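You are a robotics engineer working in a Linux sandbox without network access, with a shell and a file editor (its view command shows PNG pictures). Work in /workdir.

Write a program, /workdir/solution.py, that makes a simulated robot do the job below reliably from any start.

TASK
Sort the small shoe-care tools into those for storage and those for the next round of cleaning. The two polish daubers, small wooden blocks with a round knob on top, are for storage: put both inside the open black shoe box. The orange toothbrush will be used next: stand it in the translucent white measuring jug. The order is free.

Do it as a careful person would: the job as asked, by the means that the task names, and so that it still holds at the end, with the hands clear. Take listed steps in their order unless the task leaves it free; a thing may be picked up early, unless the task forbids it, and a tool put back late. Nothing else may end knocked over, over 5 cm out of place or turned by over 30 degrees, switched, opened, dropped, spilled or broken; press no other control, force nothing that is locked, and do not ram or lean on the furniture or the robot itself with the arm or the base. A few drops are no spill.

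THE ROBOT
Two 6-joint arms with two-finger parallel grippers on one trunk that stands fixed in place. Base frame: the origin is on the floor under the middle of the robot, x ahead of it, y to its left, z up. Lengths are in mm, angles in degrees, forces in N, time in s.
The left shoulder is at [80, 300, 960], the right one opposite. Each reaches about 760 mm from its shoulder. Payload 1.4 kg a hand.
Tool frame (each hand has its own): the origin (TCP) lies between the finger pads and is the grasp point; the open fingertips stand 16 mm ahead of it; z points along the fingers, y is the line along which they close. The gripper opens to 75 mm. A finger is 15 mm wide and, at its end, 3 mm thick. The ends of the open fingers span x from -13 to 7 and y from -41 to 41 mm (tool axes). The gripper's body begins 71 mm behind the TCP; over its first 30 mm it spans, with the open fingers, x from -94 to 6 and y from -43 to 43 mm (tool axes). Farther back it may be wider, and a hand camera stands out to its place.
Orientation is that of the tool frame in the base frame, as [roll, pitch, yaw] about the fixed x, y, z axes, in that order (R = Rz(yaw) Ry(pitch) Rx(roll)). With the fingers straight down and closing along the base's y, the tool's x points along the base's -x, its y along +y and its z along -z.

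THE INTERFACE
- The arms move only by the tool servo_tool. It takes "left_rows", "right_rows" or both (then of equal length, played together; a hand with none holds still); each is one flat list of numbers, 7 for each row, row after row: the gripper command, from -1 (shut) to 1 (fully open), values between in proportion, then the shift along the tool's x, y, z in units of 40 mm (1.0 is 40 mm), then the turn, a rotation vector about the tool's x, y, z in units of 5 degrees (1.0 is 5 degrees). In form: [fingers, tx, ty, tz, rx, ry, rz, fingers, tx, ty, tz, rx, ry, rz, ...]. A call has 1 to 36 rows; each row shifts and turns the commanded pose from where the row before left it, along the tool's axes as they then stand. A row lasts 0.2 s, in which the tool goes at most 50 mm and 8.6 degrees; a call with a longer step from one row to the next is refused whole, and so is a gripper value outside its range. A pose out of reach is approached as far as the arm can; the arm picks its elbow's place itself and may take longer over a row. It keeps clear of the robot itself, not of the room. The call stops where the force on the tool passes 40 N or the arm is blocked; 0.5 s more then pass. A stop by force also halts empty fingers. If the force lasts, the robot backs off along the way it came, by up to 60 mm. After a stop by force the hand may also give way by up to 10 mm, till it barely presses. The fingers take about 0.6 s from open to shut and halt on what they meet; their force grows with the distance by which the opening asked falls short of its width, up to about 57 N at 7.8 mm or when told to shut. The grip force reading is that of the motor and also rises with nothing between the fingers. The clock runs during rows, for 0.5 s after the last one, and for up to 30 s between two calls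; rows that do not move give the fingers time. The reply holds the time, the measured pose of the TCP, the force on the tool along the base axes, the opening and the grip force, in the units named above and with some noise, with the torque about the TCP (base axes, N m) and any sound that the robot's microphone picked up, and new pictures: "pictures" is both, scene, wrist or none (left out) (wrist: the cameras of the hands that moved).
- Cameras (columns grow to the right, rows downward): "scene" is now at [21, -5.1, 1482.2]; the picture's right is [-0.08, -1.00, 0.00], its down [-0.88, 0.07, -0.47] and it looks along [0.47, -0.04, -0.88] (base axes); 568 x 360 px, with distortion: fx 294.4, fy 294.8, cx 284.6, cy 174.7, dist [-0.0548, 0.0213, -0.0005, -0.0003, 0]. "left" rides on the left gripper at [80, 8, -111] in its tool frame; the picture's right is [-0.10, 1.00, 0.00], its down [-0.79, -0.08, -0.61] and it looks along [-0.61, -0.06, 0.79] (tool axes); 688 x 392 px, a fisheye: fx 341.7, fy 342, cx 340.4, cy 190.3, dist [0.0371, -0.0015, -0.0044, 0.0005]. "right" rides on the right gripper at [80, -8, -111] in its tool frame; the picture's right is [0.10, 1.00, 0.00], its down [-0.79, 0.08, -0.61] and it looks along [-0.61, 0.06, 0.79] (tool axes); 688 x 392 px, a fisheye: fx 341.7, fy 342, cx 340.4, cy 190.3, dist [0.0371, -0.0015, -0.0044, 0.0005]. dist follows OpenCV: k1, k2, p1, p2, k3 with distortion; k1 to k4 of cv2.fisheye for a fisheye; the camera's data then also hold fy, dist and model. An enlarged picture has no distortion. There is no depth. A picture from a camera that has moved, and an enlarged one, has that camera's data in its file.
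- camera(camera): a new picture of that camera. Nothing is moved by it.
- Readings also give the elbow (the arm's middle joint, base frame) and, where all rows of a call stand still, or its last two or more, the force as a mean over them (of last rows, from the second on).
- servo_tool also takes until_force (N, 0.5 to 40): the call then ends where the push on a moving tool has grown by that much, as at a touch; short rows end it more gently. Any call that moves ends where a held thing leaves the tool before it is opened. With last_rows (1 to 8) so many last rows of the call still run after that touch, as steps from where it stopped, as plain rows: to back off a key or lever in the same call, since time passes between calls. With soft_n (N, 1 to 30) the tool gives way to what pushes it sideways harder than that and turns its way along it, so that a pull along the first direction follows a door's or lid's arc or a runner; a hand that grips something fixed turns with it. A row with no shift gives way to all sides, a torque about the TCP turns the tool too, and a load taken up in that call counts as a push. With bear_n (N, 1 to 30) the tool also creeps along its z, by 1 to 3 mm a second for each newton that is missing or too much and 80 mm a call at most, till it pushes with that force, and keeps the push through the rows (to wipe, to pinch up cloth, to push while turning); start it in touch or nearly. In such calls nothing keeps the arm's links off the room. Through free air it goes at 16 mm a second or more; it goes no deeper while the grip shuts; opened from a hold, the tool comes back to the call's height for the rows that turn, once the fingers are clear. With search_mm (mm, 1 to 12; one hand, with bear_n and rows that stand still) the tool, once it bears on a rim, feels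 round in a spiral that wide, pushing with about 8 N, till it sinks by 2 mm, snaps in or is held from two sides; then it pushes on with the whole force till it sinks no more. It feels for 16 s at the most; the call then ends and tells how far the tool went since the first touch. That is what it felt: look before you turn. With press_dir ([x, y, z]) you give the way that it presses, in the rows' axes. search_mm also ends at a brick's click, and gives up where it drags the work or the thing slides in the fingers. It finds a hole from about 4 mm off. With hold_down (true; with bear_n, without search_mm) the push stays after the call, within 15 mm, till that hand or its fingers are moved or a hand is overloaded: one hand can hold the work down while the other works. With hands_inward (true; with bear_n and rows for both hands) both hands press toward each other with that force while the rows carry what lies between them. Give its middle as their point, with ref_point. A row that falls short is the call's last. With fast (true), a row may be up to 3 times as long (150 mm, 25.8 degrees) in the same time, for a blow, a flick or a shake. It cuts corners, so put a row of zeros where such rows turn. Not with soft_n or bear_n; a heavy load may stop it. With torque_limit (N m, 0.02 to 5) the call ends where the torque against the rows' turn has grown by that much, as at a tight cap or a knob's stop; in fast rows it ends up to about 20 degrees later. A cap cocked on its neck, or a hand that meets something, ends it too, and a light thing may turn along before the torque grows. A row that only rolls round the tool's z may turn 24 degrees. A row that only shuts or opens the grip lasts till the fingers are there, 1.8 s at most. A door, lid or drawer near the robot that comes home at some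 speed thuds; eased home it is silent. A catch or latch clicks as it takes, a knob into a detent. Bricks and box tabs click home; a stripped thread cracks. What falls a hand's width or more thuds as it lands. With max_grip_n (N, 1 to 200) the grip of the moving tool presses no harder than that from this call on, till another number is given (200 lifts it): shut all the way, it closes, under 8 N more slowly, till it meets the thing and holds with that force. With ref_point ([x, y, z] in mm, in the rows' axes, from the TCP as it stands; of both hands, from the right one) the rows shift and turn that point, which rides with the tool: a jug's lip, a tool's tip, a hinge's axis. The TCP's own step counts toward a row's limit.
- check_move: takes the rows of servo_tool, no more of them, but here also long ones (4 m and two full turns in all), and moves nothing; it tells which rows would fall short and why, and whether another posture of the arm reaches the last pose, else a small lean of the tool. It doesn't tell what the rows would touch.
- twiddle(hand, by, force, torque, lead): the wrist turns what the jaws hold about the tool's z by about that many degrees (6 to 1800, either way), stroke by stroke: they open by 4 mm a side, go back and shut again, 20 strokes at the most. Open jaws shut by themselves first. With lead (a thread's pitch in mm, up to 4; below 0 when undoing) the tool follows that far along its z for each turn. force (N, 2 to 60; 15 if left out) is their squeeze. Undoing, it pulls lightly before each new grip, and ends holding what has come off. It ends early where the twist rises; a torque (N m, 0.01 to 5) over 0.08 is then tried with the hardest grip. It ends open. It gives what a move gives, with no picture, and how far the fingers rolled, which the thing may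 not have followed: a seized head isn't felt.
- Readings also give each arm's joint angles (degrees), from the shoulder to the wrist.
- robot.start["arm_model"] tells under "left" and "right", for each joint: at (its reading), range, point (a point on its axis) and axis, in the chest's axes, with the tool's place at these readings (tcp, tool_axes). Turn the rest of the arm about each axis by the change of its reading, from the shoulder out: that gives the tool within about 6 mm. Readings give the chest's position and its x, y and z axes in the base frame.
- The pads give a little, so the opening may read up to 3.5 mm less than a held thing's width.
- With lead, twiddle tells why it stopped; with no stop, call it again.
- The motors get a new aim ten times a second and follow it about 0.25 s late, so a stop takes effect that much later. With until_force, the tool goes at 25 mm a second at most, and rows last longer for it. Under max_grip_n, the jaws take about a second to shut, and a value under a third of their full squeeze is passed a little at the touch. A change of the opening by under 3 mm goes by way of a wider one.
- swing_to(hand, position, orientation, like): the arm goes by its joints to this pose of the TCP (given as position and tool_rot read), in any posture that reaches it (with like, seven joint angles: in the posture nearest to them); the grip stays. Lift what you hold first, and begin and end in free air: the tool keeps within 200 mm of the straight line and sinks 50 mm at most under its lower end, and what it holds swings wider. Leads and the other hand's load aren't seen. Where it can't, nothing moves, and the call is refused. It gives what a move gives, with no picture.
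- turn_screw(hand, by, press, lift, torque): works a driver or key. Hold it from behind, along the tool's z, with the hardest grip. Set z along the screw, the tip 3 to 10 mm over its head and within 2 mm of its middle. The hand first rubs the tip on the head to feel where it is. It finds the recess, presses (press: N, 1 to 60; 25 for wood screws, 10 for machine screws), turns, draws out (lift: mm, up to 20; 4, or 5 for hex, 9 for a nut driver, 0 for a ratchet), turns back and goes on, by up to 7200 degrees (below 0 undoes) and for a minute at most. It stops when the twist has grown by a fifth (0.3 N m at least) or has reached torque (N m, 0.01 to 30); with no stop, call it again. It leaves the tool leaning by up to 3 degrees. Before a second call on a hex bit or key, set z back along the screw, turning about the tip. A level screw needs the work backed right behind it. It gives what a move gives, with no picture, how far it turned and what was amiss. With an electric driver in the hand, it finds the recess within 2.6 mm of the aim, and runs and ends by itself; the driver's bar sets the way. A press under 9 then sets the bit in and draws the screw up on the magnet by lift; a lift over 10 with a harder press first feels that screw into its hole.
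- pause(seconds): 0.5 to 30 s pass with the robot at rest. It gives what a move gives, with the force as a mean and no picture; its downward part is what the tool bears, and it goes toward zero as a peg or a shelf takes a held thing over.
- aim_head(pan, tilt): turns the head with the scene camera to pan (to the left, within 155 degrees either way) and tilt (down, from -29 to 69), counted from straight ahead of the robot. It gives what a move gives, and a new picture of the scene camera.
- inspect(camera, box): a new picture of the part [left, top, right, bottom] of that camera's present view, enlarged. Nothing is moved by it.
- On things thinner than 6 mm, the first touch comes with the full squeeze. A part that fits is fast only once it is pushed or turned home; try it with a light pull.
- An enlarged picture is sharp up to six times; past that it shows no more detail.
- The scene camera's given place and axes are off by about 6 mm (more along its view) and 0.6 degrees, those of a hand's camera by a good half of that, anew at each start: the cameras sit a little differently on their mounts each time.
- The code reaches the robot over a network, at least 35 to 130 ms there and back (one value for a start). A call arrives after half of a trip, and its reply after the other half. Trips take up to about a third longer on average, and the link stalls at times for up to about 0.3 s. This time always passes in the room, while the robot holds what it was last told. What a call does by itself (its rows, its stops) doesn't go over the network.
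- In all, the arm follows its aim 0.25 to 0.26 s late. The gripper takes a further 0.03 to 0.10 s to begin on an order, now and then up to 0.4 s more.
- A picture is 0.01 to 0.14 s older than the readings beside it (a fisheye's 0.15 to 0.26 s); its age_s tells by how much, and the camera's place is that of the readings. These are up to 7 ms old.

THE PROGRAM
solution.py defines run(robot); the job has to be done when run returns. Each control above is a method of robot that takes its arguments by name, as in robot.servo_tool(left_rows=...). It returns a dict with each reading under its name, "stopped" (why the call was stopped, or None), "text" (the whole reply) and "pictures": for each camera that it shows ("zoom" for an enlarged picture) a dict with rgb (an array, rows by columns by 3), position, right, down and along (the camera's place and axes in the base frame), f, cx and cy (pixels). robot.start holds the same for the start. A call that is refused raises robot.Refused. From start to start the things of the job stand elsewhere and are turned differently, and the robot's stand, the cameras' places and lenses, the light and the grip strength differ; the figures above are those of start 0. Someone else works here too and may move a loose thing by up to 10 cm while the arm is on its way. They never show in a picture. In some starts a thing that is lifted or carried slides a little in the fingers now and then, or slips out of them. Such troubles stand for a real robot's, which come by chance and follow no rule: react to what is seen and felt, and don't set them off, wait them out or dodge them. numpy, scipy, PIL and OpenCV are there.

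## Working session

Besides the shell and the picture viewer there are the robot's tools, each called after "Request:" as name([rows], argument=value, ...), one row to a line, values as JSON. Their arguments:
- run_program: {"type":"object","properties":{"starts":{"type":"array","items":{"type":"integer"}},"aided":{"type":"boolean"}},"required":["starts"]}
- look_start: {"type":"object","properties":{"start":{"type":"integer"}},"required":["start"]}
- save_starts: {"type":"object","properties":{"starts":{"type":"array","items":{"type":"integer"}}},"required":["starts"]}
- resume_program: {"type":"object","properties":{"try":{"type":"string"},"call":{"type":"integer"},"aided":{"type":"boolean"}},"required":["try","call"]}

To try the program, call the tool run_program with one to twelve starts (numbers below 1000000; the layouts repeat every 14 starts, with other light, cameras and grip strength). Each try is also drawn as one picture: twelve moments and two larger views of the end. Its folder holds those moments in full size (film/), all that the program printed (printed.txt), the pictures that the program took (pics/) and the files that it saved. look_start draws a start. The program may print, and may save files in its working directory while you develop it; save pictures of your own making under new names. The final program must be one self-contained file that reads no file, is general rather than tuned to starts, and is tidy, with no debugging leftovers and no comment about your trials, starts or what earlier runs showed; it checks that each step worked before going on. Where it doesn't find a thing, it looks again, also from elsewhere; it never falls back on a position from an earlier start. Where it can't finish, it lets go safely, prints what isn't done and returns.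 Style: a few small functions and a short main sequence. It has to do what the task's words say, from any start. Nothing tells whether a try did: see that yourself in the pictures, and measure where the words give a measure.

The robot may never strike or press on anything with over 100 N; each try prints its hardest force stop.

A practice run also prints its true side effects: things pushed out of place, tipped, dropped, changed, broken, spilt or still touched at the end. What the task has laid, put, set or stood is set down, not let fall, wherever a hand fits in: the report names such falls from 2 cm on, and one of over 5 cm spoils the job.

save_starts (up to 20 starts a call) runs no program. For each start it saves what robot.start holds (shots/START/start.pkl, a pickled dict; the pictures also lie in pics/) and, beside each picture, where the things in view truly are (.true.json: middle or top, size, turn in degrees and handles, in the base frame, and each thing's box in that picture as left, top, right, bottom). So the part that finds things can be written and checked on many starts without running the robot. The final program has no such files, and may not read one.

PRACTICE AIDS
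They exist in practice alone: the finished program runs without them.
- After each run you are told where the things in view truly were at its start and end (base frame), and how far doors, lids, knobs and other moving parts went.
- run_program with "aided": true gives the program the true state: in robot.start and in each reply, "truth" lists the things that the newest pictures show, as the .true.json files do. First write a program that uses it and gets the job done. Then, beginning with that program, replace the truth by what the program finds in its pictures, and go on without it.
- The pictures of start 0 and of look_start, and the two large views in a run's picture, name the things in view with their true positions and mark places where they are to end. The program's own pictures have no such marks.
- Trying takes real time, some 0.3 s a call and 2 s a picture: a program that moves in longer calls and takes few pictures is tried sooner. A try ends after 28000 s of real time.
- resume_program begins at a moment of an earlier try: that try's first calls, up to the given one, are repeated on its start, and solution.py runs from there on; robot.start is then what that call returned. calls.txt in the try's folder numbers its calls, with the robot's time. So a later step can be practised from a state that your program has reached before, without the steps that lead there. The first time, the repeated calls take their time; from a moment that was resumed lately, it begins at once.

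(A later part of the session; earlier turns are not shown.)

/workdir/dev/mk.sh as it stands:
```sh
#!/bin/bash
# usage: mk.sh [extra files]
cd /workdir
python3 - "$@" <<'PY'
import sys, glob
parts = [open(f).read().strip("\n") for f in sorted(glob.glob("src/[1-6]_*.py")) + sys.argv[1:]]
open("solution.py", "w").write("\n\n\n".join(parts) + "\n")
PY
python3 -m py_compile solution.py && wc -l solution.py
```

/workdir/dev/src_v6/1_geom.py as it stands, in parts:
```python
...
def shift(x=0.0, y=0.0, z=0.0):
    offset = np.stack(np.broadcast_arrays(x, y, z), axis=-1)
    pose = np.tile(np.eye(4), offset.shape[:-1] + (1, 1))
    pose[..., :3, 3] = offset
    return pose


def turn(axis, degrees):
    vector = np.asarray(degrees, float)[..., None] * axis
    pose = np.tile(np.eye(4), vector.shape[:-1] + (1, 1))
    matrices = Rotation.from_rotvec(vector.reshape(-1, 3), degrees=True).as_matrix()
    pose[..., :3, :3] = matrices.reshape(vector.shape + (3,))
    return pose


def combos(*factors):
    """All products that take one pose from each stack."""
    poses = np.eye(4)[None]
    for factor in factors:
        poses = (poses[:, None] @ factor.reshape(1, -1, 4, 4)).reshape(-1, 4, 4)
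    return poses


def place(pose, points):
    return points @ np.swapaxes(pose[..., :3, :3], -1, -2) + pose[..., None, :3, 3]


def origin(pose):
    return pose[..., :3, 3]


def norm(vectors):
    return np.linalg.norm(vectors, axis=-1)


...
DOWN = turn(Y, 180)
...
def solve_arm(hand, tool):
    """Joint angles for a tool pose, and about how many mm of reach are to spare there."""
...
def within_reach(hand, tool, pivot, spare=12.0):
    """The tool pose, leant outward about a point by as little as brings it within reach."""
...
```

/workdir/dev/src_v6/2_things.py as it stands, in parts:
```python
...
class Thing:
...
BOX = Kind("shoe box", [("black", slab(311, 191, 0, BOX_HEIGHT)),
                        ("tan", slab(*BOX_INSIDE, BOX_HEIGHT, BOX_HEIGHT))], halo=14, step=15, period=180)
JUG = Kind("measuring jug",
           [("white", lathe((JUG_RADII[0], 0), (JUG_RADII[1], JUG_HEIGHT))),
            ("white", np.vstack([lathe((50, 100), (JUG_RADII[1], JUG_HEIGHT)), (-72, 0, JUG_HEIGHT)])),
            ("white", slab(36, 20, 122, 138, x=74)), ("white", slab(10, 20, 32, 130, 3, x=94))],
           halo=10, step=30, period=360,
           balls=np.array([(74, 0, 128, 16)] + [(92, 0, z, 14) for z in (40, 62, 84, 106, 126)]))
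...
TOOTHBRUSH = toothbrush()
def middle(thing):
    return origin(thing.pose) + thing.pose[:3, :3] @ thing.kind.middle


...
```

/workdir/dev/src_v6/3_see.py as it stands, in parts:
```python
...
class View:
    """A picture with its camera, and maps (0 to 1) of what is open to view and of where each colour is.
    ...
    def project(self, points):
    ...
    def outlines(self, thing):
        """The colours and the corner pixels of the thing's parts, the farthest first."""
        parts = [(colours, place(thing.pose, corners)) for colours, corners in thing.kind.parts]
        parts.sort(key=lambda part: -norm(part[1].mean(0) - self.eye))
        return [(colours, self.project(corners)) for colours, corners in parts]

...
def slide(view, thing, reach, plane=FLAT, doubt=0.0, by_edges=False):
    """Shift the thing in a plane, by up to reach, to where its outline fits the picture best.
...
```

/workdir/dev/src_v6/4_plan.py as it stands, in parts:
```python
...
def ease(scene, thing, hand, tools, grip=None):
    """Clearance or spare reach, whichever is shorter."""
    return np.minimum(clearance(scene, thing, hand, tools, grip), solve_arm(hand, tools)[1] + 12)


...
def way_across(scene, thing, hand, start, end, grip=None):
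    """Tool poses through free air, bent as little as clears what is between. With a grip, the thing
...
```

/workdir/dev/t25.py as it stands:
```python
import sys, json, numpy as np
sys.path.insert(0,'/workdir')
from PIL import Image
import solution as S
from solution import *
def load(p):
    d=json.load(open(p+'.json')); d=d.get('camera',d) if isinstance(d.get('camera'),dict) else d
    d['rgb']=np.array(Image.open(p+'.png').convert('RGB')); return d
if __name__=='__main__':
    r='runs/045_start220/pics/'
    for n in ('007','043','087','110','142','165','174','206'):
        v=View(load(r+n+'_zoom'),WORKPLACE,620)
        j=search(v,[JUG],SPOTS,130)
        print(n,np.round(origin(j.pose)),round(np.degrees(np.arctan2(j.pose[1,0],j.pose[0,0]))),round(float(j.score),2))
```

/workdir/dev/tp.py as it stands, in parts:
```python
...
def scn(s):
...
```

```bash
cd /workdir; dev/mk.sh; cat > dev/s1.py <<'E'
import sys, glob, pickle, json
sys.path.insert(0,'/workdir'); sys.path.insert(0,'/workdir/dev')
from t25 import *
def pose(p,r):
    P=shift(*p); P[:3,:3]=Rotation.from_euler('xyz',r,degrees=True).as_matrix(); return P
def data():
    out=[]
    for f in sorted(glob.glob('/workdir/runs/*/held.pkl')):
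        for d in pickle.load(open(f,'rb')):
            d['src']=f.split('/')[-2]; out.append(d)
    return out
g278=shift(140,0,9)@turn(Z,180)@turn(Y,-44)@DOWN@shift(z=-9)
def extra():
    return [dict(tag='swiv',src='278',pic=load('/workdir/runs/064_start278/pics/162_right'),tool=pose([520.4,-324.8,1065.3],[-162.7,-25.7,-66.9]),grip=g278,hand='right',truth=[]),
            dict(tag='lift',src='278',pic=load('/workdir/runs/065_start278/pics/156_right'),tool=pose([606.9,55,858.5],[175,49.5,-176.4]),grip=g278,hand='right',truth=[])]
if __name__=='__main__':
    D=data()+extra()
    print(len(D))
    for i,d in enumerate(D):
        g=d['grip']; along=origin(g@shift(z=9))[0]
        P=d['tool']@np.linalg.inv(g)
        t=d['truth'][0] if d['truth'] else None
        ax=np.linalg.inv(g)[:3,0]
        print(i,d['src'],d['tag'],d['hand'],round(along),'axis in tool',np.round(ax,2),'gap',d.get('gap'), t and {k:t[k] for k in t if k in('centre','middle','tilt')}, np.round(middle(Thing(TOOTHBRUSH,P))))
E
python3 dev/s1.py
```

```text
1227 solution.py
82
0 066_start15 lift right 112 axis in tool [ 0.77 -0.   -0.64] gap 8.1 {'centre': [599.0, -23.0, 887.0], 'tilt': 7} [601. -13. 898.]
1 066_start15 bring right 112 axis in tool [ 0.77 -0.   -0.64] gap 8.1 {'centre': [539.0, -30.0, 893.0], 'tilt': 6} [541. -19. 903.]
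2 066_start15 lift right 140 axis in tool [ 0.72 -0.   -0.69] gap 7.0 {'centre': [597.0, -29.0, 895.0], 'tilt': 5} [608. -24. 903.]
3 066_start15 bring right 140 axis in tool [ 0.72 -0.   -0.69] gap 7.0 {'centre': [554.0, -283.0, 1016.0], 'tilt': 67} [ 556. -282. 1012.]
4 066_start15 lift right 85 axis in tool [ 0.67 -0.   -0.74] gap 12.6 {'centre': [601.0, -19.0, 886.0], 'tilt': 13} [614. -12. 895.]
5 066_start15 bring right 85 axis in tool [ 0.67 -0.   -0.74] gap 12.6 {'centre': [612.0, -19.0, 898.0], 'tilt': 11} [625. -14. 907.]
6 066_start15 lift right 140 axis in tool [ 0.72 -0.   -0.69] gap 6.7 {'centre': [609.0, -16.0, 896.0], 'tilt': 6} [617. -13. 905.]
7 066_start15 bring right 140 axis in tool [ 0.72 -0.   -0.69] gap 6.7 {'centre': [552.0, -283.0, 1015.0], 'tilt': 68} [ 555. -282. 1013.]
8 066_start15 weak6 right 140 axis in tool [ 0.72 -0.   -0.69] gap 6.7 {'centre': [613.0, -16.0, 953.0], 'tilt': 4} [620. -10. 962.]
9 066_start15 weak4 right 140 axis in tool [ 0.72 -0.   -0.69] gap 6.7 {'centre': [613.0, -15.0, 953.0], 'tilt': 4} [620. -10. 962.]
10 066_start15 weak3 right 140 axis in tool [ 0.72 -0.   -0.69] gap 6.7 {'centre': [613.0, -15.0, 953.0], 'tilt': 4} [620. -10. 962.]
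11 066_start15 weak2 right 140 axis in tool [ 0.72 -0.   -0.69] gap 6.7 {'centre': [613.0, -15.0, 953.0], 'tilt': 4} [620. -10. 962.]
12 066_start15 weak1.5 right 140 axis in tool [ 0.72 -0.   -0.69] gap 6.7 {'centre': [613.0, -15.0, 950.0], 'tilt': 8} [620. -10. 962.]
13 066_start15 weak1 right 140 axis in tool [ 0.72 -0.   -0.69] gap 6.7 {'centre': [613.0, -15.0, 950.0], 'tilt': 8} [620. -10. 962.]
14 066_start16 lift left 112 axis in tool [ 0.72 -0.   -0.69] gap 9.9 {'centre': [595.0, -102.0, 862.0], 'tilt': 4} [ 608. -105.  871.]
15 066_start16 bring left 112 axis in tool [ 0.72 -0.   -0.69] gap 9.9 {'centre': [585.0, -94.0, 890.0], 'tilt': 2} [599. -97. 897.]
16 066_start16 lift right 140 axis in tool [ 0.72 -0.   -0.69] gap 7.5 {'centre': [589.0, -99.0, 885.0], 'tilt': 15} [ 603. -105.  884.]
17 066_start16 bring right 140 axis in tool [ 0.72 -0.   -0.69] gap 7.5 {'centre': [546.0, -253.0, 1025.0], 'tilt': 68} [ 547. -261. 1015.]
18 066_start16 lift right 140 axis in tool [ 0.77 -0.   -0.64] gap 6.8 {'centre': [594.0, -92.0, 884.0], 'tilt': 4} [606. -98. 887.]
19 066_start16 bring right 140 axis in tool [ 0.77 -0.   -0.64] gap 6.8 {'centre': [603.0, -87.0, 898.0], 'tilt': 4} [614. -93. 901.]
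20 066_start16 lift right 140 axis in tool [ 0.72 -0.   -0.69] gap 7.7 {'centre': [602.0, -90.0, 885.0], 'tilt': 4} [619. -95. 883.]
21 066_start16 bring right 140 axis in tool [ 0.72 -0.   -0.69] gap 7.7 {'centre': [545.0, -250.0, 1031.0], 'tilt': 70} [ 548. -260. 1019.]
22 066_start16 weak6 right 140 axis in tool [ 0.72 -0.   -0.69] gap 7.5 {'centre': [606.0, -86.0, 928.0], 'tilt': 2} [621. -89. 927.]
23 066_start16 weak4 right 140 axis in tool [ 0.72 -0.   -0.69] gap 7.5 {'centre': [605.0, -86.0, 928.0], 'tilt': 2} [621. -89. 927.]
24 066_start16 weak3 right 140 axis in tool [ 0.72 -0.   -0.69] gap 7.5 {'centre': [605.0, -86.0, 928.0], 'tilt': 2} [621. -89. 927.]
25 066_start16 weak2 right 140 axis in tool [ 0.72 -0.   -0.69] gap 7.5 {'centre': [605.0, -87.0, 927.0], 'tilt': 2} [621. -90. 927.]
26 066_start16 weak1.5 right 140 axis in tool [ 0.72 -0.   -0.69] gap 7.5 {'centre': [605.0, -87.0, 928.0], 'tilt': 2} [621. -90. 927.]
27 066_start16 weak1 right 140 axis in tool [ 0.72 -0.   -0.69] gap 7.5 {'centre': [605.0, -87.0, 928.0], 'tilt': 3} [621. -89. 927.]
28 066_start18 lift right 85 axis in tool [ 0.81 -0.   -0.59] gap 12.6 {'centre': [519.0, -27.0, 895.0], 'tilt': 25} [533. -43. 886.]
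29 066_start18 bring right 85 axis in tool [ 0.81 -0.   -0.59] gap 12.3 {'centre': [505.0, -45.0, 904.0], 'tilt': 26} [518. -61. 899.]
30 066_start18 lift left 112 axis in tool [ 0.91 -0.   -0.41] gap 8.7 {'centre': [541.0, -49.0, 875.0], 'tilt': 7} [544. -49. 881.]
31 066_start18 bring left 112 axis in tool [ 0.91 -0.   -0.41] gap 8.4 {'centre': [510.0, -42.0, 899.0], 'tilt': 5} [510. -46. 904.]
32 066_start18 lift right 140 axis in tool [-0.91 -0.   -0.41] gap 8.1 {'centre': [530.0, -50.0, 894.0], 'tilt': 6} [541. -65. 889.]
33 066_start18 bring right 140 axis in tool [-0.91 -0.   -0.41] gap 7.8 {'centre': [474.0, -239.0, 1034.0], 'tilt': 77} [ 473. -239. 1020.]
34 066_start18 weak6 right 140 axis in tool [-0.91 -0.   -0.41] gap 7.8 {'centre': [507.0, -46.0, 938.0], 'tilt': 2} [519. -60. 935.]
35 066_start18 weak4 right 140 axis in tool [-0.91 -0.   -0.41] gap 7.8 {'centre': [508.0, -47.0, 938.0], 'tilt': 2} [519. -60. 934.]
36 066_start18 weak3 right 140 axis in tool [-0.91 -0.   -0.41] gap 7.8 {'centre': [507.0, -47.0, 937.0], 'tilt': 2} [519. -60. 933.]
37 066_start18 weak2 right 140 axis in tool [-0.91 -0.   -0.41] gap 7.8 {'centre': [507.0, -47.0, 937.0], 'tilt': 2} [519. -60. 933.]
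38 066_start18 weak1.5 right 140 axis in tool [-0.91 -0.   -0.41] gap 7.8 {'centre': [507.0, -47.0, 936.0], 'tilt': 2} [519. -61. 933.]
39 066_start18 weak1 right 140 axis in tool [-0.91 -0.   -0.41] gap 7.8 {'centre': [506.0, -48.0, 934.0], 'tilt': 2} [518. -61. 931.]
40 066_start20 lift left 86 axis in tool [-0.75 -0.01  0.66] gap 10.7 {'centre': [553.0, -86.0, 899.0], 'tilt': 6} [ 559. -100.  915.]
41 066_start20 bring left 86 axis in tool [-0.75 -0.01  0.66] gap 10.7 {'centre': [553.0, -76.0, 896.0], 'tilt': 5} [561. -88. 910.]
42 066_start20 lift right 50 axis in tool [-1.    0.   -0.07] gap 12.7 {'centre': [556.0, -76.0, 894.0], 'tilt': 19} [559. -80. 897.]
43 066_start20 bring right 50 axis in tool [-1.    0.   -0.07] gap 12.7 {'centre': [444.0, -102.0, 898.0], 'tilt': 32} [441. -98. 898.]
44 066_start20 lift right 112 axis in tool [-0.98 -0.   -0.21] gap 9.1 {'centre': [485.0, -119.0, 902.0], 'tilt': 12} [ 483. -121.  901.]
45 066_start20 bring right 112 axis in tool [-0.98 -0.   -0.21] gap 9.0 {'centre': [455.0, -95.0, 909.0], 'tilt': 11} [452. -95. 908.]
46 066_start20 lift right 140 axis in tool [-0.94  0.   -0.34] gap 8.7 {'centre': [491.0, -117.0, 899.0], 'tilt': 5} [ 488. -117.  898.]
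47 066_start20 bring right 140 axis in tool [-0.94  0.   -0.34] gap 8.7 {'centre': [527.0, -266.0, 1016.0], 'tilt': 74} [ 528. -269. 1019.]
48 066_start20 weak6 right 140 axis in tool [-0.94  0.   -0.34] gap 8.6 {'centre': [460.0, -94.0, 937.0], 'tilt': 4} [457. -93. 936.]
49 066_start20 weak4 right 140 axis in tool [-0.94  0.   -0.34] gap 8.6 {'centre': [460.0, -94.0, 937.0], 'tilt': 4} [457. -93. 936.]
50 066_start20 weak3 right 140 axis in tool [-0.94  0.   -0.34] gap 8.6 {'centre': [460.0, -94.0, 936.0], 'tilt': 4} [456. -93. 936.]
51 066_start20 weak2 right 140 axis in tool [-0.94  0.   -0.34] gap 8.5 {'centre': [460.0, -94.0, 935.0], 'tilt': 5} [456. -93. 936.]
52 066_start20 weak1.5 right 140 axis in tool [-0.94  0.   -0.34] gap 8.5 {'centre': [460.0, -93.0, 935.0], 'tilt': 5} [456. -92. 936.]
53 066_start20 weak1 right 140 axis in tool [-0.94  0.   -0.34] gap 8.5 {'centre': [460.0, -94.0, 934.0], 'tilt': 5} [456. -93. 936.]
54 066_start23 lift right 140 axis in tool [-0.91 -0.   -0.41] gap 7.8 {'centre': [461.0, -7.0, 896.0], 'tilt': 4} [460.   0. 897.]
55 066_start23 bring right 140 axis in tool [-0.91 -0.   -0.41] gap 7.8 {'centre': [545.0, -295.0, 1022.0], 'tilt': 73} [ 544. -296. 1020.]
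56 066_start23 lift left 140 axis in tool [-0.96  0.    0.28] gap 6.3 {'centre': [461.0, 0.0, 896.0], 'tilt': 2} [463.   4. 894.]
57 066_start23 bring left 140 axis in tool [-0.96  0.    0.28] gap 6.3 {'centre': [460.0, -8.0, 911.0], 'tilt': 4} [461.  -3. 908.]
58 066_start23 lift right 140 axis in tool [-0.91 -0.   -0.41] gap 7.8 {'centre': [458.0, -11.0, 895.0], 'tilt': 3} [456.  -5. 896.]
59 066_start23 bring right 140 axis in tool [-0.91 -0.   -0.41] gap 7.8 {'centre': [545.0, -288.0, 1020.0], 'tilt': 73} [ 545. -291. 1019.]
60 066_start23 weak6 right 140 axis in tool [-0.91 -0.   -0.41] gap 7.8 {'centre': [463.0, -13.0, 934.0], 'tilt': 5} [462.  -8. 935.]
61 066_start23 weak4 right 140 axis in tool [-0.91 -0.   -0.41] gap 7.8 {'centre': [463.0, -13.0, 934.0], 'tilt': 5} [462.  -8. 935.]
62 066_start23 weak3 right 140 axis in tool [-0.91 -0.   -0.41] gap 7.8 {'centre': [463.0, -13.0, 934.0], 'tilt': 5} [462.  -8. 935.]
63 066_start23 weak2 right 140 axis in tool [-0.91 -0.   -0.41] gap 7.8 {'centre': [463.0, -13.0, 934.0], 'tilt': 5} [462.  -8. 935.]
64 066_start23 weak1.5 right 140 axis in tool [-0.91 -0.   -0.41] gap 7.8 {'centre': [462.0, -13.0, 934.0], 'tilt': 5} [461.  -8. 935.]
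65 066_start23 weak1 right 140 axis in tool [-0.91 -0.   -0.41] gap 7.8 {'centre': [462.0, -13.0, 934.0], 'tilt': 5} [461.  -8. 936.]
66 066_start26 lift right 174 axis in tool [ 0.77 -0.   -0.64] gap 11.8 {'centre': [704.0, -47.0, 881.0], 'tilt': 3} [714. -48. 882.]
67 066_start26 bring right 174 axis in tool [ 0.77 -0.   -0.64] gap 11.8 {'centre': [699.0, -49.0, 907.0], 'tilt': 3} [710. -51. 907.]
68 066_start26 lift right 140 axis in tool [ 0.72 -0.   -0.69] gap 7.1 {'centre': [695.0, -51.0, 878.0], 'tilt': 2} [708. -52. 879.]
69 066_start26 bring right 140 axis in tool [ 0.72 -0.   -0.69] gap 7.1 {'centre': [526.0, -260.0, 1023.0], 'tilt': 69} [ 526. -264. 1014.]
70 066_start26 lift right 140 axis in tool [ 0.72 -0.   -0.69] gap 6.8 {'centre': [707.0, -49.0, 878.0], 'tilt': 6} [718. -52. 880.]
71 066_start26 bring right 140 axis in tool [ 0.72 -0.   -0.69] gap 6.8 {'centre': [702.0, -53.0, 896.0], 'tilt': 6} [712. -54. 898.]
72 066_start26 lift right 140 axis in tool [ 0.72 -0.   -0.69] gap 7.4 {'centre': [699.0, -56.0, 862.0], 'tilt': 3} [718. -55. 865.]
73 066_start26 bring right 140 axis in tool [ 0.72 -0.   -0.69] gap 7.4 {'centre': [525.0, -259.0, 1029.0], 'tilt': 70} [ 526. -265. 1015.]
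74 066_start26 weak6 right 140 axis in tool [ 0.72 -0.   -0.69] gap 7.4 {'centre': [704.0, -56.0, 925.0], 'tilt': 8} [723. -55. 928.]
75 066_start26 weak4 right 140 axis in tool [ 0.72 -0.   -0.69] gap 7.4 {'centre': [704.0, -57.0, 924.0], 'tilt': 8} [722. -55. 926.]
76 066_start26 weak3 right 140 axis in tool [ 0.72 -0.   -0.69] gap 7.4 {'centre': [704.0, -57.0, 924.0], 'tilt': 8} [723. -55. 926.]
77 066_start26 weak2 right 140 axis in tool [ 0.72 -0.   -0.69] gap 7.4 {'centre': [704.0, -57.0, 922.0], 'tilt': 8} [723. -55. 924.]
78 066_start26 weak1.5 right 140 axis in tool [ 0.72 -0.   -0.69] gap 7.4 {'centre': [704.0, -57.0, 922.0], 'tilt': 8} [723. -55. 924.]
79 066_start26 weak1 right 140 axis in tool [ 0.72 -0.   -0.69] gap 7.4 {'centre': [704.0, -57.0, 922.0], 'tilt': 8} [723. -55. 924.]
80 278 swiv right 140 axis in tool [ 0.72 -0.   -0.69] gap None None [ 527. -310. 1016.]
81 278 lift right 140 axis in tool [ 0.72 -0.   -0.69] gap None None [658.  62. 856.]
```

```bash
cd /workdir; cat > dev/s2.py <<'E'
from s1 import *
D=data()+extra()
idx=[3,7,17,21,33,47,55,69,2,16,32,46,80,81,28,43]
tiles=[]
for i in idx:
    d=D[i]; v=View(d['pic'],origin(d['tool']),90)
    im=np.ascontiguousarray(d['pic']['rgb']).copy()
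    th=Thing(TOOTHBRUSH,d['tool']@np.linalg.inv(d['grip']))
    for c,px in v.outlines(th):
        cv2.polylines(im,[cv2.convexHull(px.astype(np.int32))],True,(0,255,0),1)
    cv2.putText(im,str(i),(200,30),0,1,(255,0,0),2)
    tiles.append(im[:,170:520])
M=np.vstack([np.hstack(tiles[k:k+4]) for k in range(0,16,4)])
Image.fromarray(M).save('/workdir/dev/v.png')
E
cd dev; python3 s2.py
```

```text
(no output)
```

View /workdir/dev/v.png

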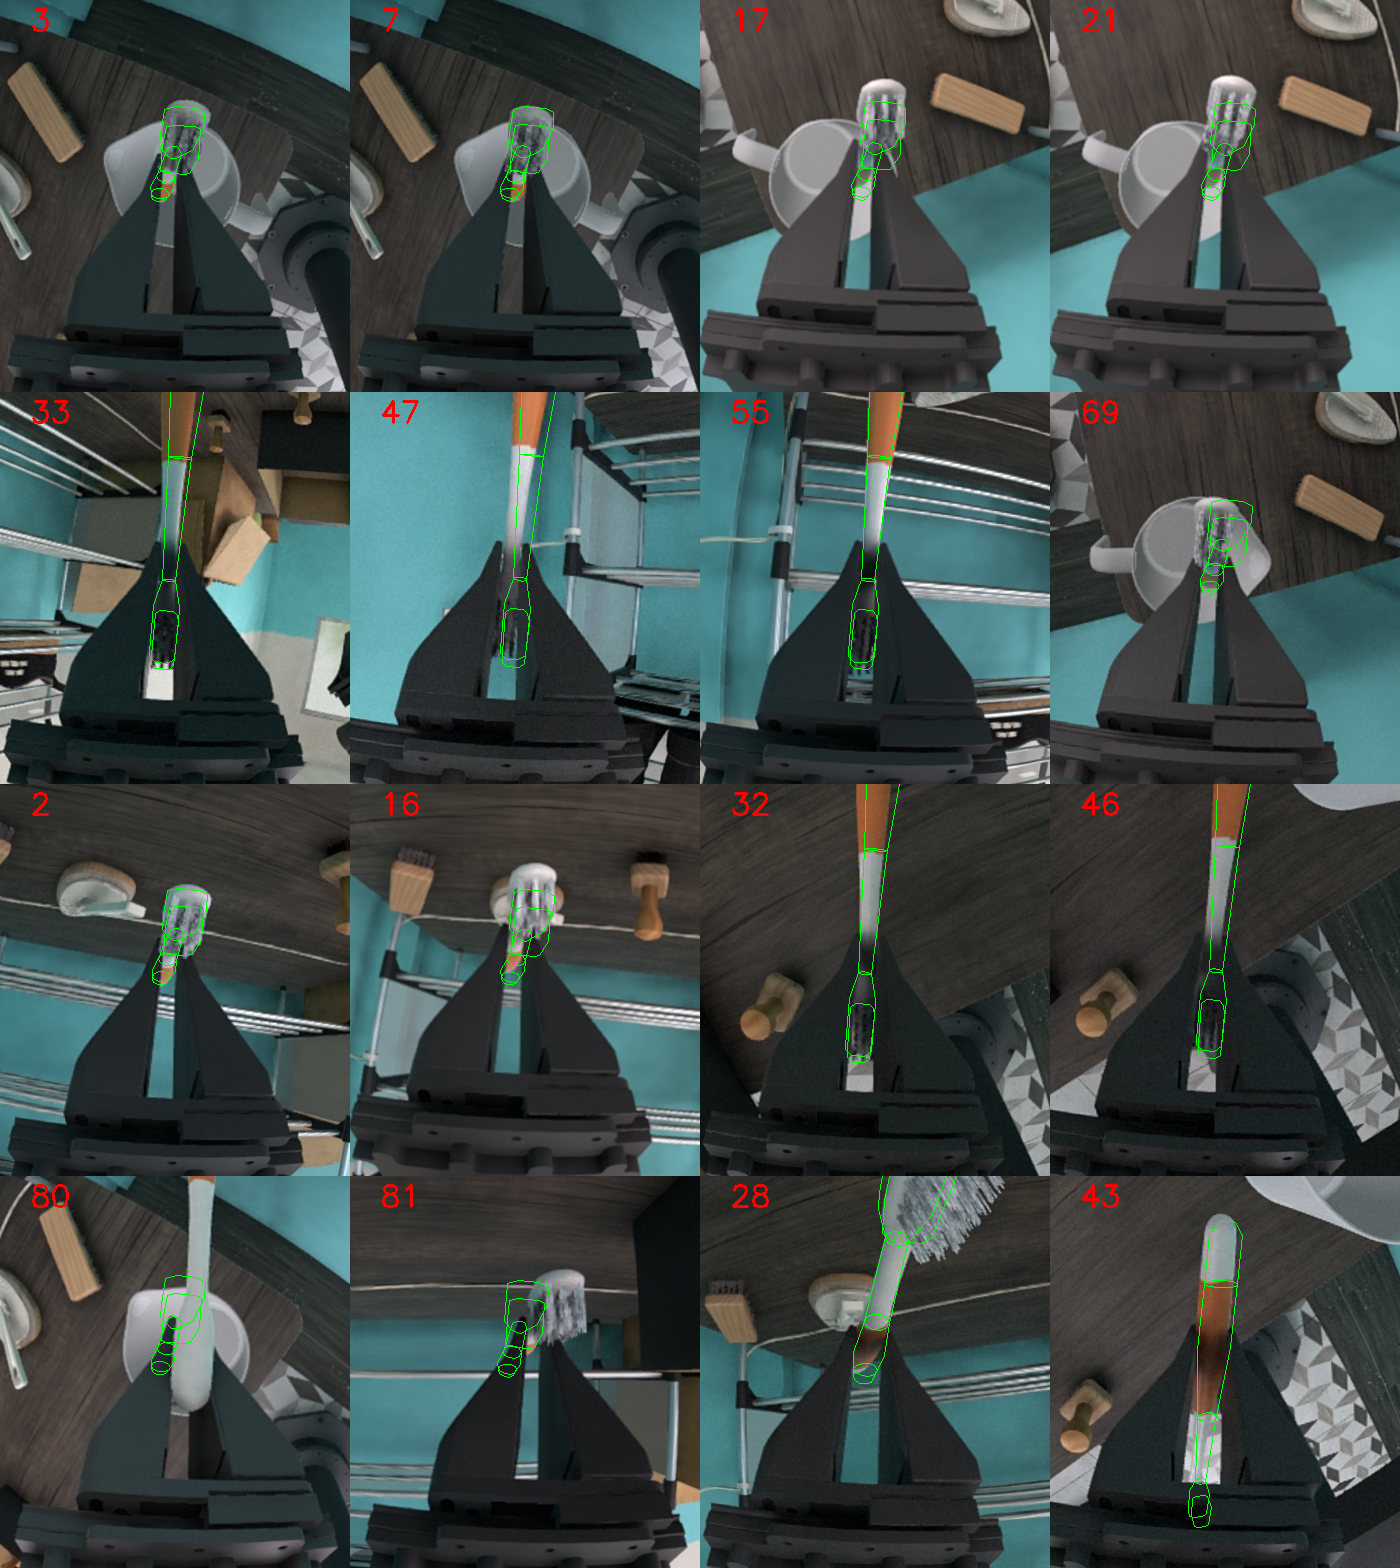

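```bash
cd /workdir; cat > dev/s3.py <<'E'
from s1 import *
import time
D=data()+extra()
A=np.arange(-120,121,15)
def campose_tool(d):
    return d['tool']
def scores(d,grip,edges=True):
    tool=d['tool']
    things=[Thing(BOX,d['box']),Thing(JUG,d['jug'])] if 'box' in d else []
    v=View(d['pic'],origin(tool),150,things)
    row=int(v.project(place(tool,np.array([[5,0,16.]])))[0,1])
    v.open[row:]=0
    out=[]
    for a in A:
        g=grip@shift(z=9)@turn(Y,a)@shift(z=-9)
        kind=replace(TOOTHBRUSH,middle=origin(grip@shift(z=9)),halo=4)
        th=Thing(kind,tool@np.linalg.inv(g))
        plane=np.array([th.pose[:3,1],v.axes[1]])
        out.append(slide(v,th,12,plane,.1,edges).score)
    return np.array(out)
if __name__=='__main__':
    np.set_printoptions(linewidth=220,suppress=True)
    print('      ',A)
    for i,d in enumerate(D):
        if round(origin(d['grip']@shift(z=9))[0])==140 and (d['tag'] in('lift','bring','swiv')):
            t=time.time(); s=scores(d,d['grip'])
            print(f'{i:2d} {d["tag"]:5s}',' '.join(f'{int(100*x):4d}' for x in s),'best',A[s.argmax()],round(time.time()-t,1))
E
cd dev; python3 s3.py
```

```text
       [-120 -105  -90  -75  -60  -45  -30  -15    0   15   30   45   60   75   90  105  120]
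 2 lift    17   16   14   15   22   20   17   13   68   50   35   33   27   22   21   18   17 best 0 0.3
 3 bring   12   12   10   14   19   17   16    6   44   40   31   28   19   15   14   15   14 best 0 0.3
 6 lift    10   11   10   11   17   18   20   28   60   29   35   32   25   20   19   21   22 best 0 0.3
 7 bring   10   10    8   11   17   16   22    7   37   27   29   29   22   17   16   16   17 best 0 0.2
16 lift    26   23   21   22   23   22   19    8   49   54   41   32   25   18   19   22   21 best 15 0.2
17 bring   32   31   31   33   33   28   23    4   48   47   36   33   27   23   24   26   24 best 0 0.2
18 lift    28   29   27   23   26   27    6   -2   51   62   60   45   34   31   32   29   21 best 15 0.2
19 bring   32   32   29   26   30   31   14    2   49   60   57   45   34   31   32   30   22 best 15 0.3
20 lift    27   26   23   21   20   19   15    3   49   60   47   32   24   17   20   24   19 best 15 0.2
21 bring   35   32   30   30   29   24   21    4   57   63   47   33   26   22   24   30   23 best 15 0.2
32 lift    29   17    9   15   34   41   49   51   55   59   59   56   48   37   14   16   27 best 30 0.3
33 bring   27   14   15    9   22   35   43   53   60   60   55   49   38   28   16   14   24 best 15 0.3
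46 lift    24   17   17    7   25   43   65   74   73   64   52   49   38   31   21   13   28 best -15 0.3
47 bring    8    6    9   18   35   38   43   52   54   52   50   47   39   31   27   22   19 best 0 0.3
54 lift    31   13    6   13   42   59   73   80   79   71   63   59   44   31    6   16   40 best -15 0.3
55 bring    4    5    9    6   12   19   30   38   39   34   31   27   17   13   12    8   11 best 0 0.3
56 lift    27   31   28   23   10    0   22   60   68   63   57   54   48   46   37   35   22 best 0 0.3
57 bring   27   30   28   24   10   -1   23   63   68   63   58   55   48   46   38   35   22 best 0 0.3
58 lift    27   13    8   11   41   58   73   78   75   67   59   54   40   28   10   15   38 best -15 0.3
59 bring    7    7   12    3   10   25   38   43   44   39   32   29   15   10   13   11   14 best 0 0.3
68 lift    15   14   14   15   19   18   21   31   61   37   37   33   26   21   20   20   21 best 0 0.2
69 bring   19   19   18   22   24   18   16    6   28   25   29   32   23   20   17   12   11 best 45 0.2
70 lift    15   15   14   15   18   19   21   28   61   35   36   32   27   23   23   23   24 best 0 0.2
71 bring   18   16   16   15   18   19   19   30   59   31   38   32   28   24   24   24   25 best 0 0.2
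72 lift    15   16   15   16   22   20   23   24   60   42   41   32   28   21   19   18   21 best 0 0.2
73 bring   20   20   19   23   26   20   19    7   35   35   33   34   26   21   17   14   15 best 0 0.3
80 swiv    28   32   31   30   33   15   22   13   22   21   22   27   23   18   12    7    5 best -60 0.2
81 lift    12   12   10    9   12   12   15    8   26   25   20   17   12    9    9    9    9 best 0 0.2
```

```bash
cd /workdir; cat > dev/s4.py <<'E'
from s1 import *
D=data()+extra()
np.set_printoptions(linewidth=220,suppress=True,precision=2)
for i in (3,17,33,47,55,69,80,81):
    d=D[i]; p=d['pic']; T=np.linalg.inv(d['tool'])
    print(i,place(T,np.array([p['position']],float))[0],T[:3,:3]@p['along'],p['cx'],p['cy'],p['f'])
E
cd dev; python3 s4.py; cd ..; ls runs | tail -40; ls runs/064_start278 runs/064_start278/pics | head -80
```

```text
3 [  80.99   -8.33 -109.92] [-0.61  0.06  0.79] 340.4 190.3 341.7
17 [  79.68   -8.41 -110.94] [-0.61  0.06  0.79] 340.4 190.3 341.7
33 [  81.3    -8.43 -111.49] [-0.61  0.06  0.79] 340.4 190.3 341.7
47 [  80.49   -9.11 -110.92] [-0.61  0.06  0.79] 340.4 190.3 341.7
55 [  81.27   -7.74 -111.63] [-0.61  0.06  0.79] 340.4 190.3 341.7
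69 [  81.24   -7.42 -110.38] [-0.61  0.06  0.79] 340.4 190.3 341.7
80 [  79.3    -8.34 -111.33] [-0.61  0.06  0.79] 340.4 190.3 341.7
81 [  80.52   -6.59 -110.67] [-0.61  0.06  0.79] 340.4 190.3 341.7
058_start244
058_start245
059_start246
059_start247
059_start248
059_start249
059_start250
059_start251
059_start252
059_start253
059_start254
059_start255
059_start256
059_start257
060_start248
061_start248
062_start220
062_start248
062_start262
062_start276
063_start277
063_start278
063_start279
063_start280
063_start281
063_start282
063_start283
063_start284
063_start285
063_start286
063_start287
063_start288
064_start278
065_start278
066_start15
066_start16
066_start18
066_start20
066_start23
066_start26
runs/064_start278:
calls.txt
film
film.png
pics
printed.txt
solution.py

runs/064_start278/pics:
160_zoom.json
160_zoom.png
161_scene.json
161_scene.png
162_right.json
162_right.png
```

```bash
cd /workdir; cat > dev/s3.py <<'E'
from s1 import *
import time
D=data()+extra()
A=np.arange(-120,121,15)
def mkview(d):
    tool=d['tool']
    things=[Thing(BOX,d['box']),Thing(JUG,d['jug'])] if 'box' in d else []
    return View(d['pic'],origin(tool),150,things)
def scores(d,grip,edges=True,halo=4,reach=16,doubt=.05,mask=True,v=None):
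    tool=d['tool']; v=copy.copy(v or mkview(d))
    row=int(v.project(place(tool,np.array([[5,0,16.]])))[0,1])
    if mask:
        v.open=v.open.copy(); v.edges=v.edges.copy()
        v.open[row:]=0; v.edges[row:]=0
    out=[]
    for a in A:
        g=grip@shift(z=9)@turn(Y,a)@shift(z=-9)
        kind=replace(TOOTHBRUSH,middle=origin(grip@shift(z=9)),halo=halo)
        th=Thing(kind,tool@np.linalg.inv(g))
        plane=np.array([th.pose[:3,1],v.axes[1]])
        out.append(slide(v,th,reach,plane,doubt,edges).score)
    return np.array(out)
if __name__=='__main__':
    np.set_printoptions(linewidth=220,suppress=True)
    for kw in (dict(edges=False),dict(edges=False,halo=7),dict(edges=True,halo=7)):
      print(kw,A)
      for i in (3,7,17,21,69,73,33,47,55,59,80,81):
            d=D[i]; s=scores(d,d['grip'],**kw)
            print(f'{i:2d} {d["tag"]:5s}',' '.join(f'{int(100*x):4d}' for x in s),'best',A[s.argmax()])
    tiles=[]
    for i in (3,17,69,47,80,81):
        v=mkview(D[i]); tiles.append(np.vstack([D[i]['pic']['rgb'][:260,220:460],np.dstack([v.colours['orange'],v.colours['white'],v.colours['white']])[:260,220:460]*255]).astype(np.uint8))
    Image.fromarray(np.hstack(tiles)).save('v.png')
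E
cd dev; python3 s3.py
```

```text
{'edges': False} [-120 -105  -90  -75  -60  -45  -30  -15    0   15   30   45   60   75   90  105  120]
 3 bring    5    4    4   10    7   10    9   26   43   32   15    8    7    6    7   10   13 best 0
 7 bring    3    3    3   10    6    9    6   26   38   25    9    6    6    5    5    7   10 best 0
17 bring   12   12   13   14   16   17   12   32   47   37   25   16   16   15   15   17   17 best 0
21 bring   16   15   14   14   12   11    7   21   60   49   35   25   19   18   18   20   20 best 0
69 bring    5    5    5    5    9   13   14   24   28   15    9    7    6    6    6    8   11 best 0
73 bring    5    5    5    7   10   15   21   20   33   22   10    8    7    7    7   10   12 best 0
33 bring   35   24   10    8   25   42   49   53   55   53   52   49   32   23    7   22   31 best 0
47 bring    0    0    0   10   26   21   26   31   34   37   41   35   30   32   30    2    0 best 30
55 bring    5    4    1    7   14   21   23   21   19   18   21   20   10    8    5    6    8 best -30
59 bring   17   11    6   12   25   38   41   40   38   36   35   36   19   12    7   19   24 best -30
80 swiv    32   33   29   26   20   13    9   38   39   25   27   32   32   30   28   27   22 best 0
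81 lift     3    2    3    5    6    6    4    9   46   34   14    8    6    5    5    8   10 best 0
{'edges': False, 'halo': 7} [-120 -105  -90  -75  -60  -45  -30  -15    0   15   30   45   60   75   90  105  120]
 3 bring    7    6    6   14   11   13   15   36   51   37   24   15   13   12   11   13   16 best 0
 7 bring    4    4    4   12    8   11    9   45   46   31   15   11    9    8    8    9   12 best 0
17 bring   14   13   13   14   16   14    9   34   52   41   29   22   20   18   18   18   19 best 0
21 bring   17   16   16   16   16   13    9   24   63   52   41   32   27   24   22   22   21 best 0
69 bring    4    4    4    6   10   14   16   35   34   20   10    7    7    7    7    9   12 best -15
73 bring    5    5    6    8   12   15   21   29   39   27   16   11   10    9   10   12   14 best 0
33 bring   33   22    9    9   32   46   51   53   54   53   55   54   38   22   11   30   41 best 30
47 bring    0    0    0   10   22   27   32   35   37   40   46   41   35   35   31    0    0 best 30
55 bring    5    2    0   13   17   22   23   21   20   20   26   24   13   10    5    5    7 best 30
59 bring   18   11    6   16   29   40   41   41   39   38   40   42   27   12    8   21   25 best 45
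80 swiv    34   34   31   28   22   16   10   52   44   36   40   44   41   37   32   27   23 best -15
81 lift     7    6    6    8    9    9    1   12   61   46   24   17   14   12   11   13   15 best 0
{'edges': True, 'halo': 7} [-120 -105  -90  -75  -60  -45  -30  -15    0   15   30   45   60   75   90  105  120]
 3 bring    1    1    1    4    5    9   10   24   46   31   16   10    8    7    7    9   11 best 0
 7 bring    0    0    0    3    4    7    7   29   40   25   13    9    7    6    6    7    8 best 0
17 bring   14   13   14   16   17   15   15   23   47   35   24   16   14   13   12   13   14 best 0
21 bring   15   14   15   16   17   16   14   13   61   46   31   24   20   17   16   16   16 best 0
69 bring    9    9    9   10   11   11   12   26   31   17    8    6    6    6    6    6    7 best 0
73 bring    8    8    9   11   12   12   17   23   37   22   10    7    6    6    6    7   10 best 0
33 bring   24   13    5   11   23   36   42   47   48   47   49   48   39   28    8   26   30 best 30
47 bring    6    3    1   14   26   31   36   39   40   40   45   45   35   29   20    4   15 best 30
55 bring    5    2    0   12   12   18   24   27   28   26   29   29   21   11    3   14    6 best 45
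59 bring   11    4    2    8   15   26   33   36   35   34   35   37   26   10    3   13   11 best 45
80 swiv    29   31   31   33   34   24   11   39   32   20   25   27   26   24   21   19   15 best -15
81 lift     0    0    0    1    4    6    5    7   44   31   11    6    4    4    4    6    7 best 0
```

View /workdir/dev/v.png

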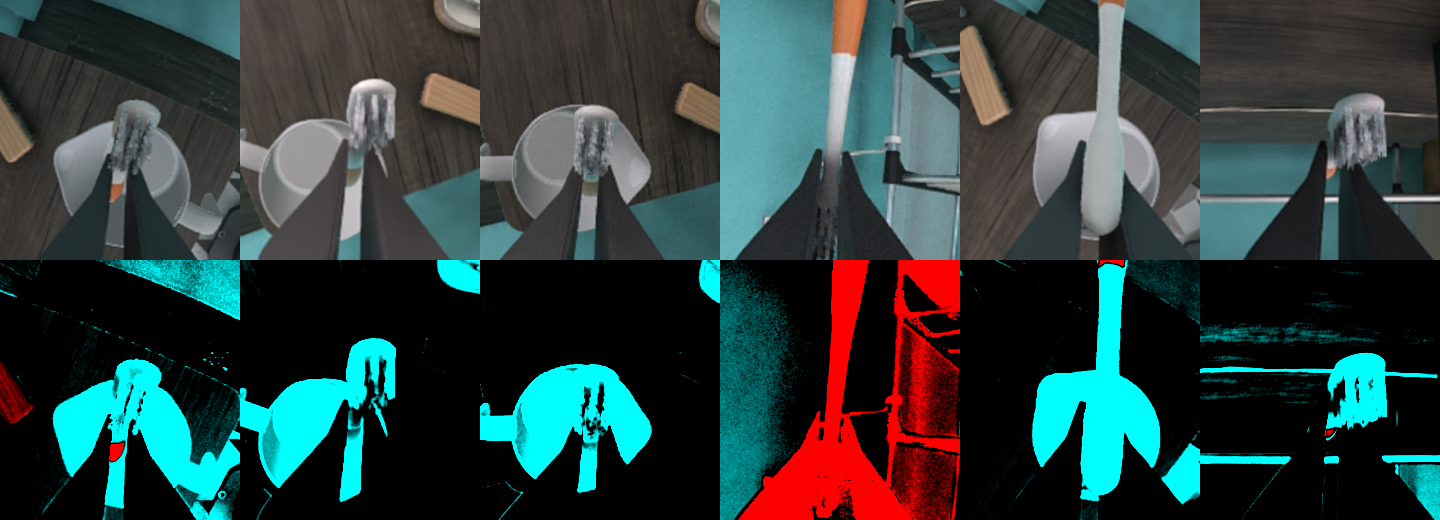

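```bash
cd /workdir; cat runs/064_start278/calls.txt | tail -8; cat > dev/s5.py <<'E'
from s1 import *
d=extra()[0]
p=load('/workdir/runs/064_start278/pics/160_zoom'); v=View(p,np.array([520,-290,800.]),320)
im=np.ascontiguousarray(p['rgb']).copy(); im2=im.copy()
for a,c in ((0,(0,255,0)),(-95,(255,0,255))):
    g=d['grip']@shift(z=9)@turn(Y,a)@shift(z=-9)
    th=Thing(TOOTHBRUSH,d['tool']@np.linalg.inv(g))
    for _,px in v.outlines(th): cv2.polylines(im2,[cv2.convexHull(px.astype(np.int32))],True,c,1)
print(im.shape)
Image.fromarray(np.hstack([im,im2])).save('v.png')
E
cd dev; python3 s5.py
```

```text
126 233.1 s servo_tool
127 238.0 s servo_tool
128 239.0 s aim_head
129 239.1 s inspect
130 240.3 s aim_head
131 240.4 s inspect
132 240.5 s camera
133 240.6 s camera
(357, 568, 3)
```

View /workdir/dev/v.png

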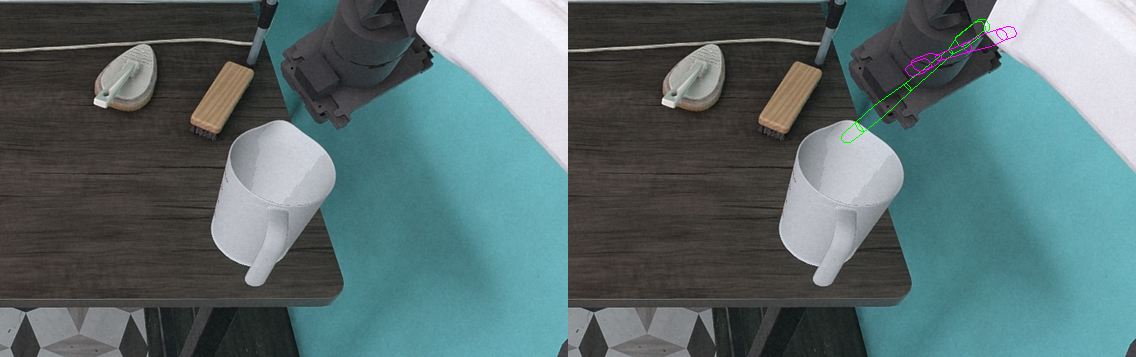

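```bash
cd /workdir; sed -n 1,25p dev/t30.py; cat > dev/s6.py <<'E'
from s1 import *
exec(open('/workdir/dev/t30.py').read().split("if __name__=='__main__':\n    R=")[0])
D=data()+extra()
np.set_printoptions(linewidth=220,suppress=True,precision=2)
eye=np.array([21,-5,1482.])
for i in (3,17,21,33,47,55,69,80):
    d=D[i]; lay=int(d['src'].split('start')[-1])%14
    sc=scn(lay); th=[t for t in sc.loose if t.kind is TOOTHBRUSH][0]; sc.loose=[th]
    tool=d['tool']
    for name,spots in (('inplace',shift(*origin(tool))[None]),('mid',combos(shift([480,520],0,1060),shift(y=[-150,-75,0])))):
        ang=np.arange(-120,121,10)
        tools=combos(spots,turn(Z,ang),shift(*-origin(tool))@tool)
        tools=within_reach('right',tools,origin(tools))
        rays=origin(tools)-eye
        facing=np.abs((rays*tools[:,:3,1]).sum(-1))/norm(rays)
        e=ease(sc,th,'right',tools)
        k=np.where(e>20,facing,0).argmax()
        w=np.array([tool]+way_across(sc,th,'right',tool,tools[k],d['grip']))
        print(i,name,'now',round(abs((origin(tool)-eye)@tool[:3,1])/norm(origin(tool)-eye),2),'best',round(facing[k],2),origin(tools[k]),ang[k%len(ang)],'ease',round(e[k]),'joints',np.round(solve_arm('right',tools[k])[0]),'from',np.round(solve_arm('right',tool)[0]),'minz',round(origin(w)[:,2].min()),'spare',round(solve_arm('right',w)[1].min()))
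E
cd dev; python3 s6.py
```

```text
# room along the chosen ways across, with box and jug taken as solid
src=open('dev/tp.py').read().split("def sim")[0]; exec(src)
import pickle
KINDS=DAUBERS+[TOOTHBRUSH]
def solid(sc,th,c):
    h=c[...,2]-TABLE
    def f(a,b): return np.hypot(np.maximum(a,0),np.maximum(b,0))+np.minimum(np.maximum(a,b),0)
    return np.minimum.reduce([h,f(past_box_wall(sc.box,c),h-BOX_HEIGHT),f(past_jug_wall(sc.jug,c),h-JUG_HEIGHT),room_around(sc,th,c)])
def cases():
    for d in pickle.load(open('dev/moves_0.pkl','rb'))+pickle.load(open('dev/moves_1.pkl','rb')):
        sc=scn(d['s']%14); sc.loose=[Thing(KINDS[k],p) for k,p in d['loose']]; sc.in_box=[Thing(KINDS[k],p) for k,p in d['in_box']]
        yield d,sc,sc.loose[d['i']]
def measure(sc,th,hand,a,b,grip):
    w=np.array([a]+way_across(sc,th,hand,a,b,*([grip] if grip is not None else []))); p=joint_path(hand,list(w),4)
    c,r=arm_balls(hand,p,th.kind.gaps[0]); arm=(solid(sc,th,c)-r).min(-1)
    ld=arm*0+99
    if grip is not None:
        L=place(p@np.linalg.inv(grip),th.kind.balls[:,:3]); ld=(solid(sc,th,L)-th.kind.balls[:,3]).min(-1)
    return ld.min(),min(ld[0],ld[-1]),arm.min(),min(arm[0],arm[-1]),solve_arm(hand,p)[1].min(),p[:,2,3].max()-max(a[2,3],b[2,3]),(brink(sc,L).mean() if grip is not None else 0)
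if __name__=='__main__':
    R={}; t0=time.time()
    for d,sc,th in cases():
        h,g=d['hand'],d['grip']; tag=th.kind.name[0]+('' if d['home'] else '*')
        a=shift(z=-22)@lift_way(h,d['aside']@th.pose,g)[-1]; b=lift_way(h,d['goal'],g,d['entry'])[-1]
        R.setdefault(tag,[]).append((d['s'],d['k'],d['j'])+measure(sc,th,h,a,b,g))Traceback (most recent call last):
  File "/workdir/dev/s6.py", line 2, in <module>
    exec(open('/workdir/dev/t30.py').read().split("if __name__=='__main__':\n    R=")[0])
    ~~~~^^^^^^^^^^^^^^^^^^^^^^^^^^^^^^^^^^^^^^^^^^^^^^^^^^^^^^^^^^^^^^^^^^^^^^^^^^^^^^^^^
  File "<string>", line 2, in <module>
FileNotFoundError: [Errno 2] No such file or directory: 'dev/tp.py'
```

```bash
cd /workdir; PYTHONPATH=dev python3 dev/s6.py
```

```text
Traceback (most recent call last):
  File "/workdir/dev/s6.py", line 1, in <module>
    from s1 import *
  File "/workdir/dev/s1.py", line 3, in <module>
    from t25 import *
  File "/workdir/dev/t25.py", line 4, in <module>
    import solution as S
  File "/workdir/solution.py", line 12, in <module>
    import cv2
ModuleNotFoundError: No module named 'cv2'
```

```bash
cd /workdir; python3 dev/s6.py
```

```text
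3 inplace now 0.42 best 0.42 [ 546.4 -297.3 1060.3] -10 ease 31 joints [ 14.  38.  45.  80. -27. -81.] from [ 13.  37.  45.  82. -23. -93.] minz 1060 spare 16
3 mid now 0.42 best 0.36 [ 520. -150. 1060.] 10 ease 24 joints [ 31.  39.  42.  83. -25. -84.] from [ 13.  37.  45.  82. -23. -93.] minz 1060 spare 12
17 inplace now 0.72 best 0.72 [ 545.  -248.4 1065.6] 0 ease 31 joints [ -6.  34.  50.  80.  21. 110.] from [ -6.  34.  50.  80.  21. 110.] minz 1066 spare 19
17 mid now 0.72 best 0.68 [ 520. -150. 1060.] 10 ease 26 joints [  7.  30.  56.  76.  21. 112.] from [ -6.  34.  50.  80.  21. 110.] minz 1060 spare 13
21 inplace now 0.71 best 0.71 [ 544.9 -246.6 1069.4] 0 ease 31 joints [ -5.  34.  49.  80.  21. 110.] from [ -5.  34.  49.  80.  21. 110.] minz 1069 spare 19
21 mid now 0.71 best 0.67 [ 520. -150. 1060.] 10 ease 27 joints [  7.  30.  57.  75.  21. 112.] from [ -5.  34.  49.  80.  21. 110.] minz 1060 spare 12
33 inplace now 0.78 best 0.78 [ 476.2 -233.3 1068.9] 0 ease 74 joints [ -2.  15.  74.  63.  40. -50.] from [ -2.  15.  74.  63.  40. -50.] minz 1069 spare 19
33 mid now 0.78 best 0.78 [ 520. -150. 1060.] 10 ease 41 joints [  8.  32.  52.  68.  40. -50.] from [ -2.  15.  74.  63.  40. -50.] minz 1060 spare 15
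47 inplace now 0.19 best 0.81 [ 533.7 -274.2 1067.1] 100 ease 39 joints [ -8.  32.  51.  72.  44. -56.] from [ 13.  23.  65.  57. -38.  42.] minz 1067 spare 27
47 mid now 0.19 best 0.77 [ 520. -150. 1060.] 110 ease 48 joints [  8.  29.  57.  63.  42. -49.] from [ 13.  23.  65.  57. -38.  42.] minz 1060 spare 36
55 inplace now 0.48 best 0.8 [ 550.6 -295.1 1069.2] 40 ease 38 joints [ -8.  32.  51.  66.  37. -44.] from [-1. 17. 74. 41.  6. -5.] minz 1069 spare 23
55 mid now 0.48 best 0.77 [ 520. -150. 1060.] 60 ease 44 joints [  9.  30.  55.  65.  38. -47.] from [-1. 17. 74. 41.  6. -5.] minz 1060 spare 28
69 inplace now 0.65 best 0.66 [ 519.  -249.7 1063.5] -10 ease 33 joints [ -5.  23.  67.  72.  19. 110.] from [-7. 29. 57. 79. 22. 98.] minz 1064 spare 14
69 mid now 0.65 best 0.64 [ 520. -150. 1060.] 0 ease 26 joints [  7.  28.  61.  72.  18. 112.] from [-7. 29. 57. 79. 22. 98.] minz 1060 spare 14
80 inplace now 0.2 best 0.85 [ 520.4 -324.8 1065.3] 110 ease 25 joints [-19.  29.  62.  79.  34. 113.] from [   8.   17.   77.   62.  -19. -113.] minz 1052 spare 13
80 mid now 0.2 best 0.35 [ 480. -150. 1060.] -10 ease 26 joints [ 35.  33.  54.  82. -31. -74.] from [   8.   17.   77.   62.  -19. -113.] minz 1060 spare 13
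```

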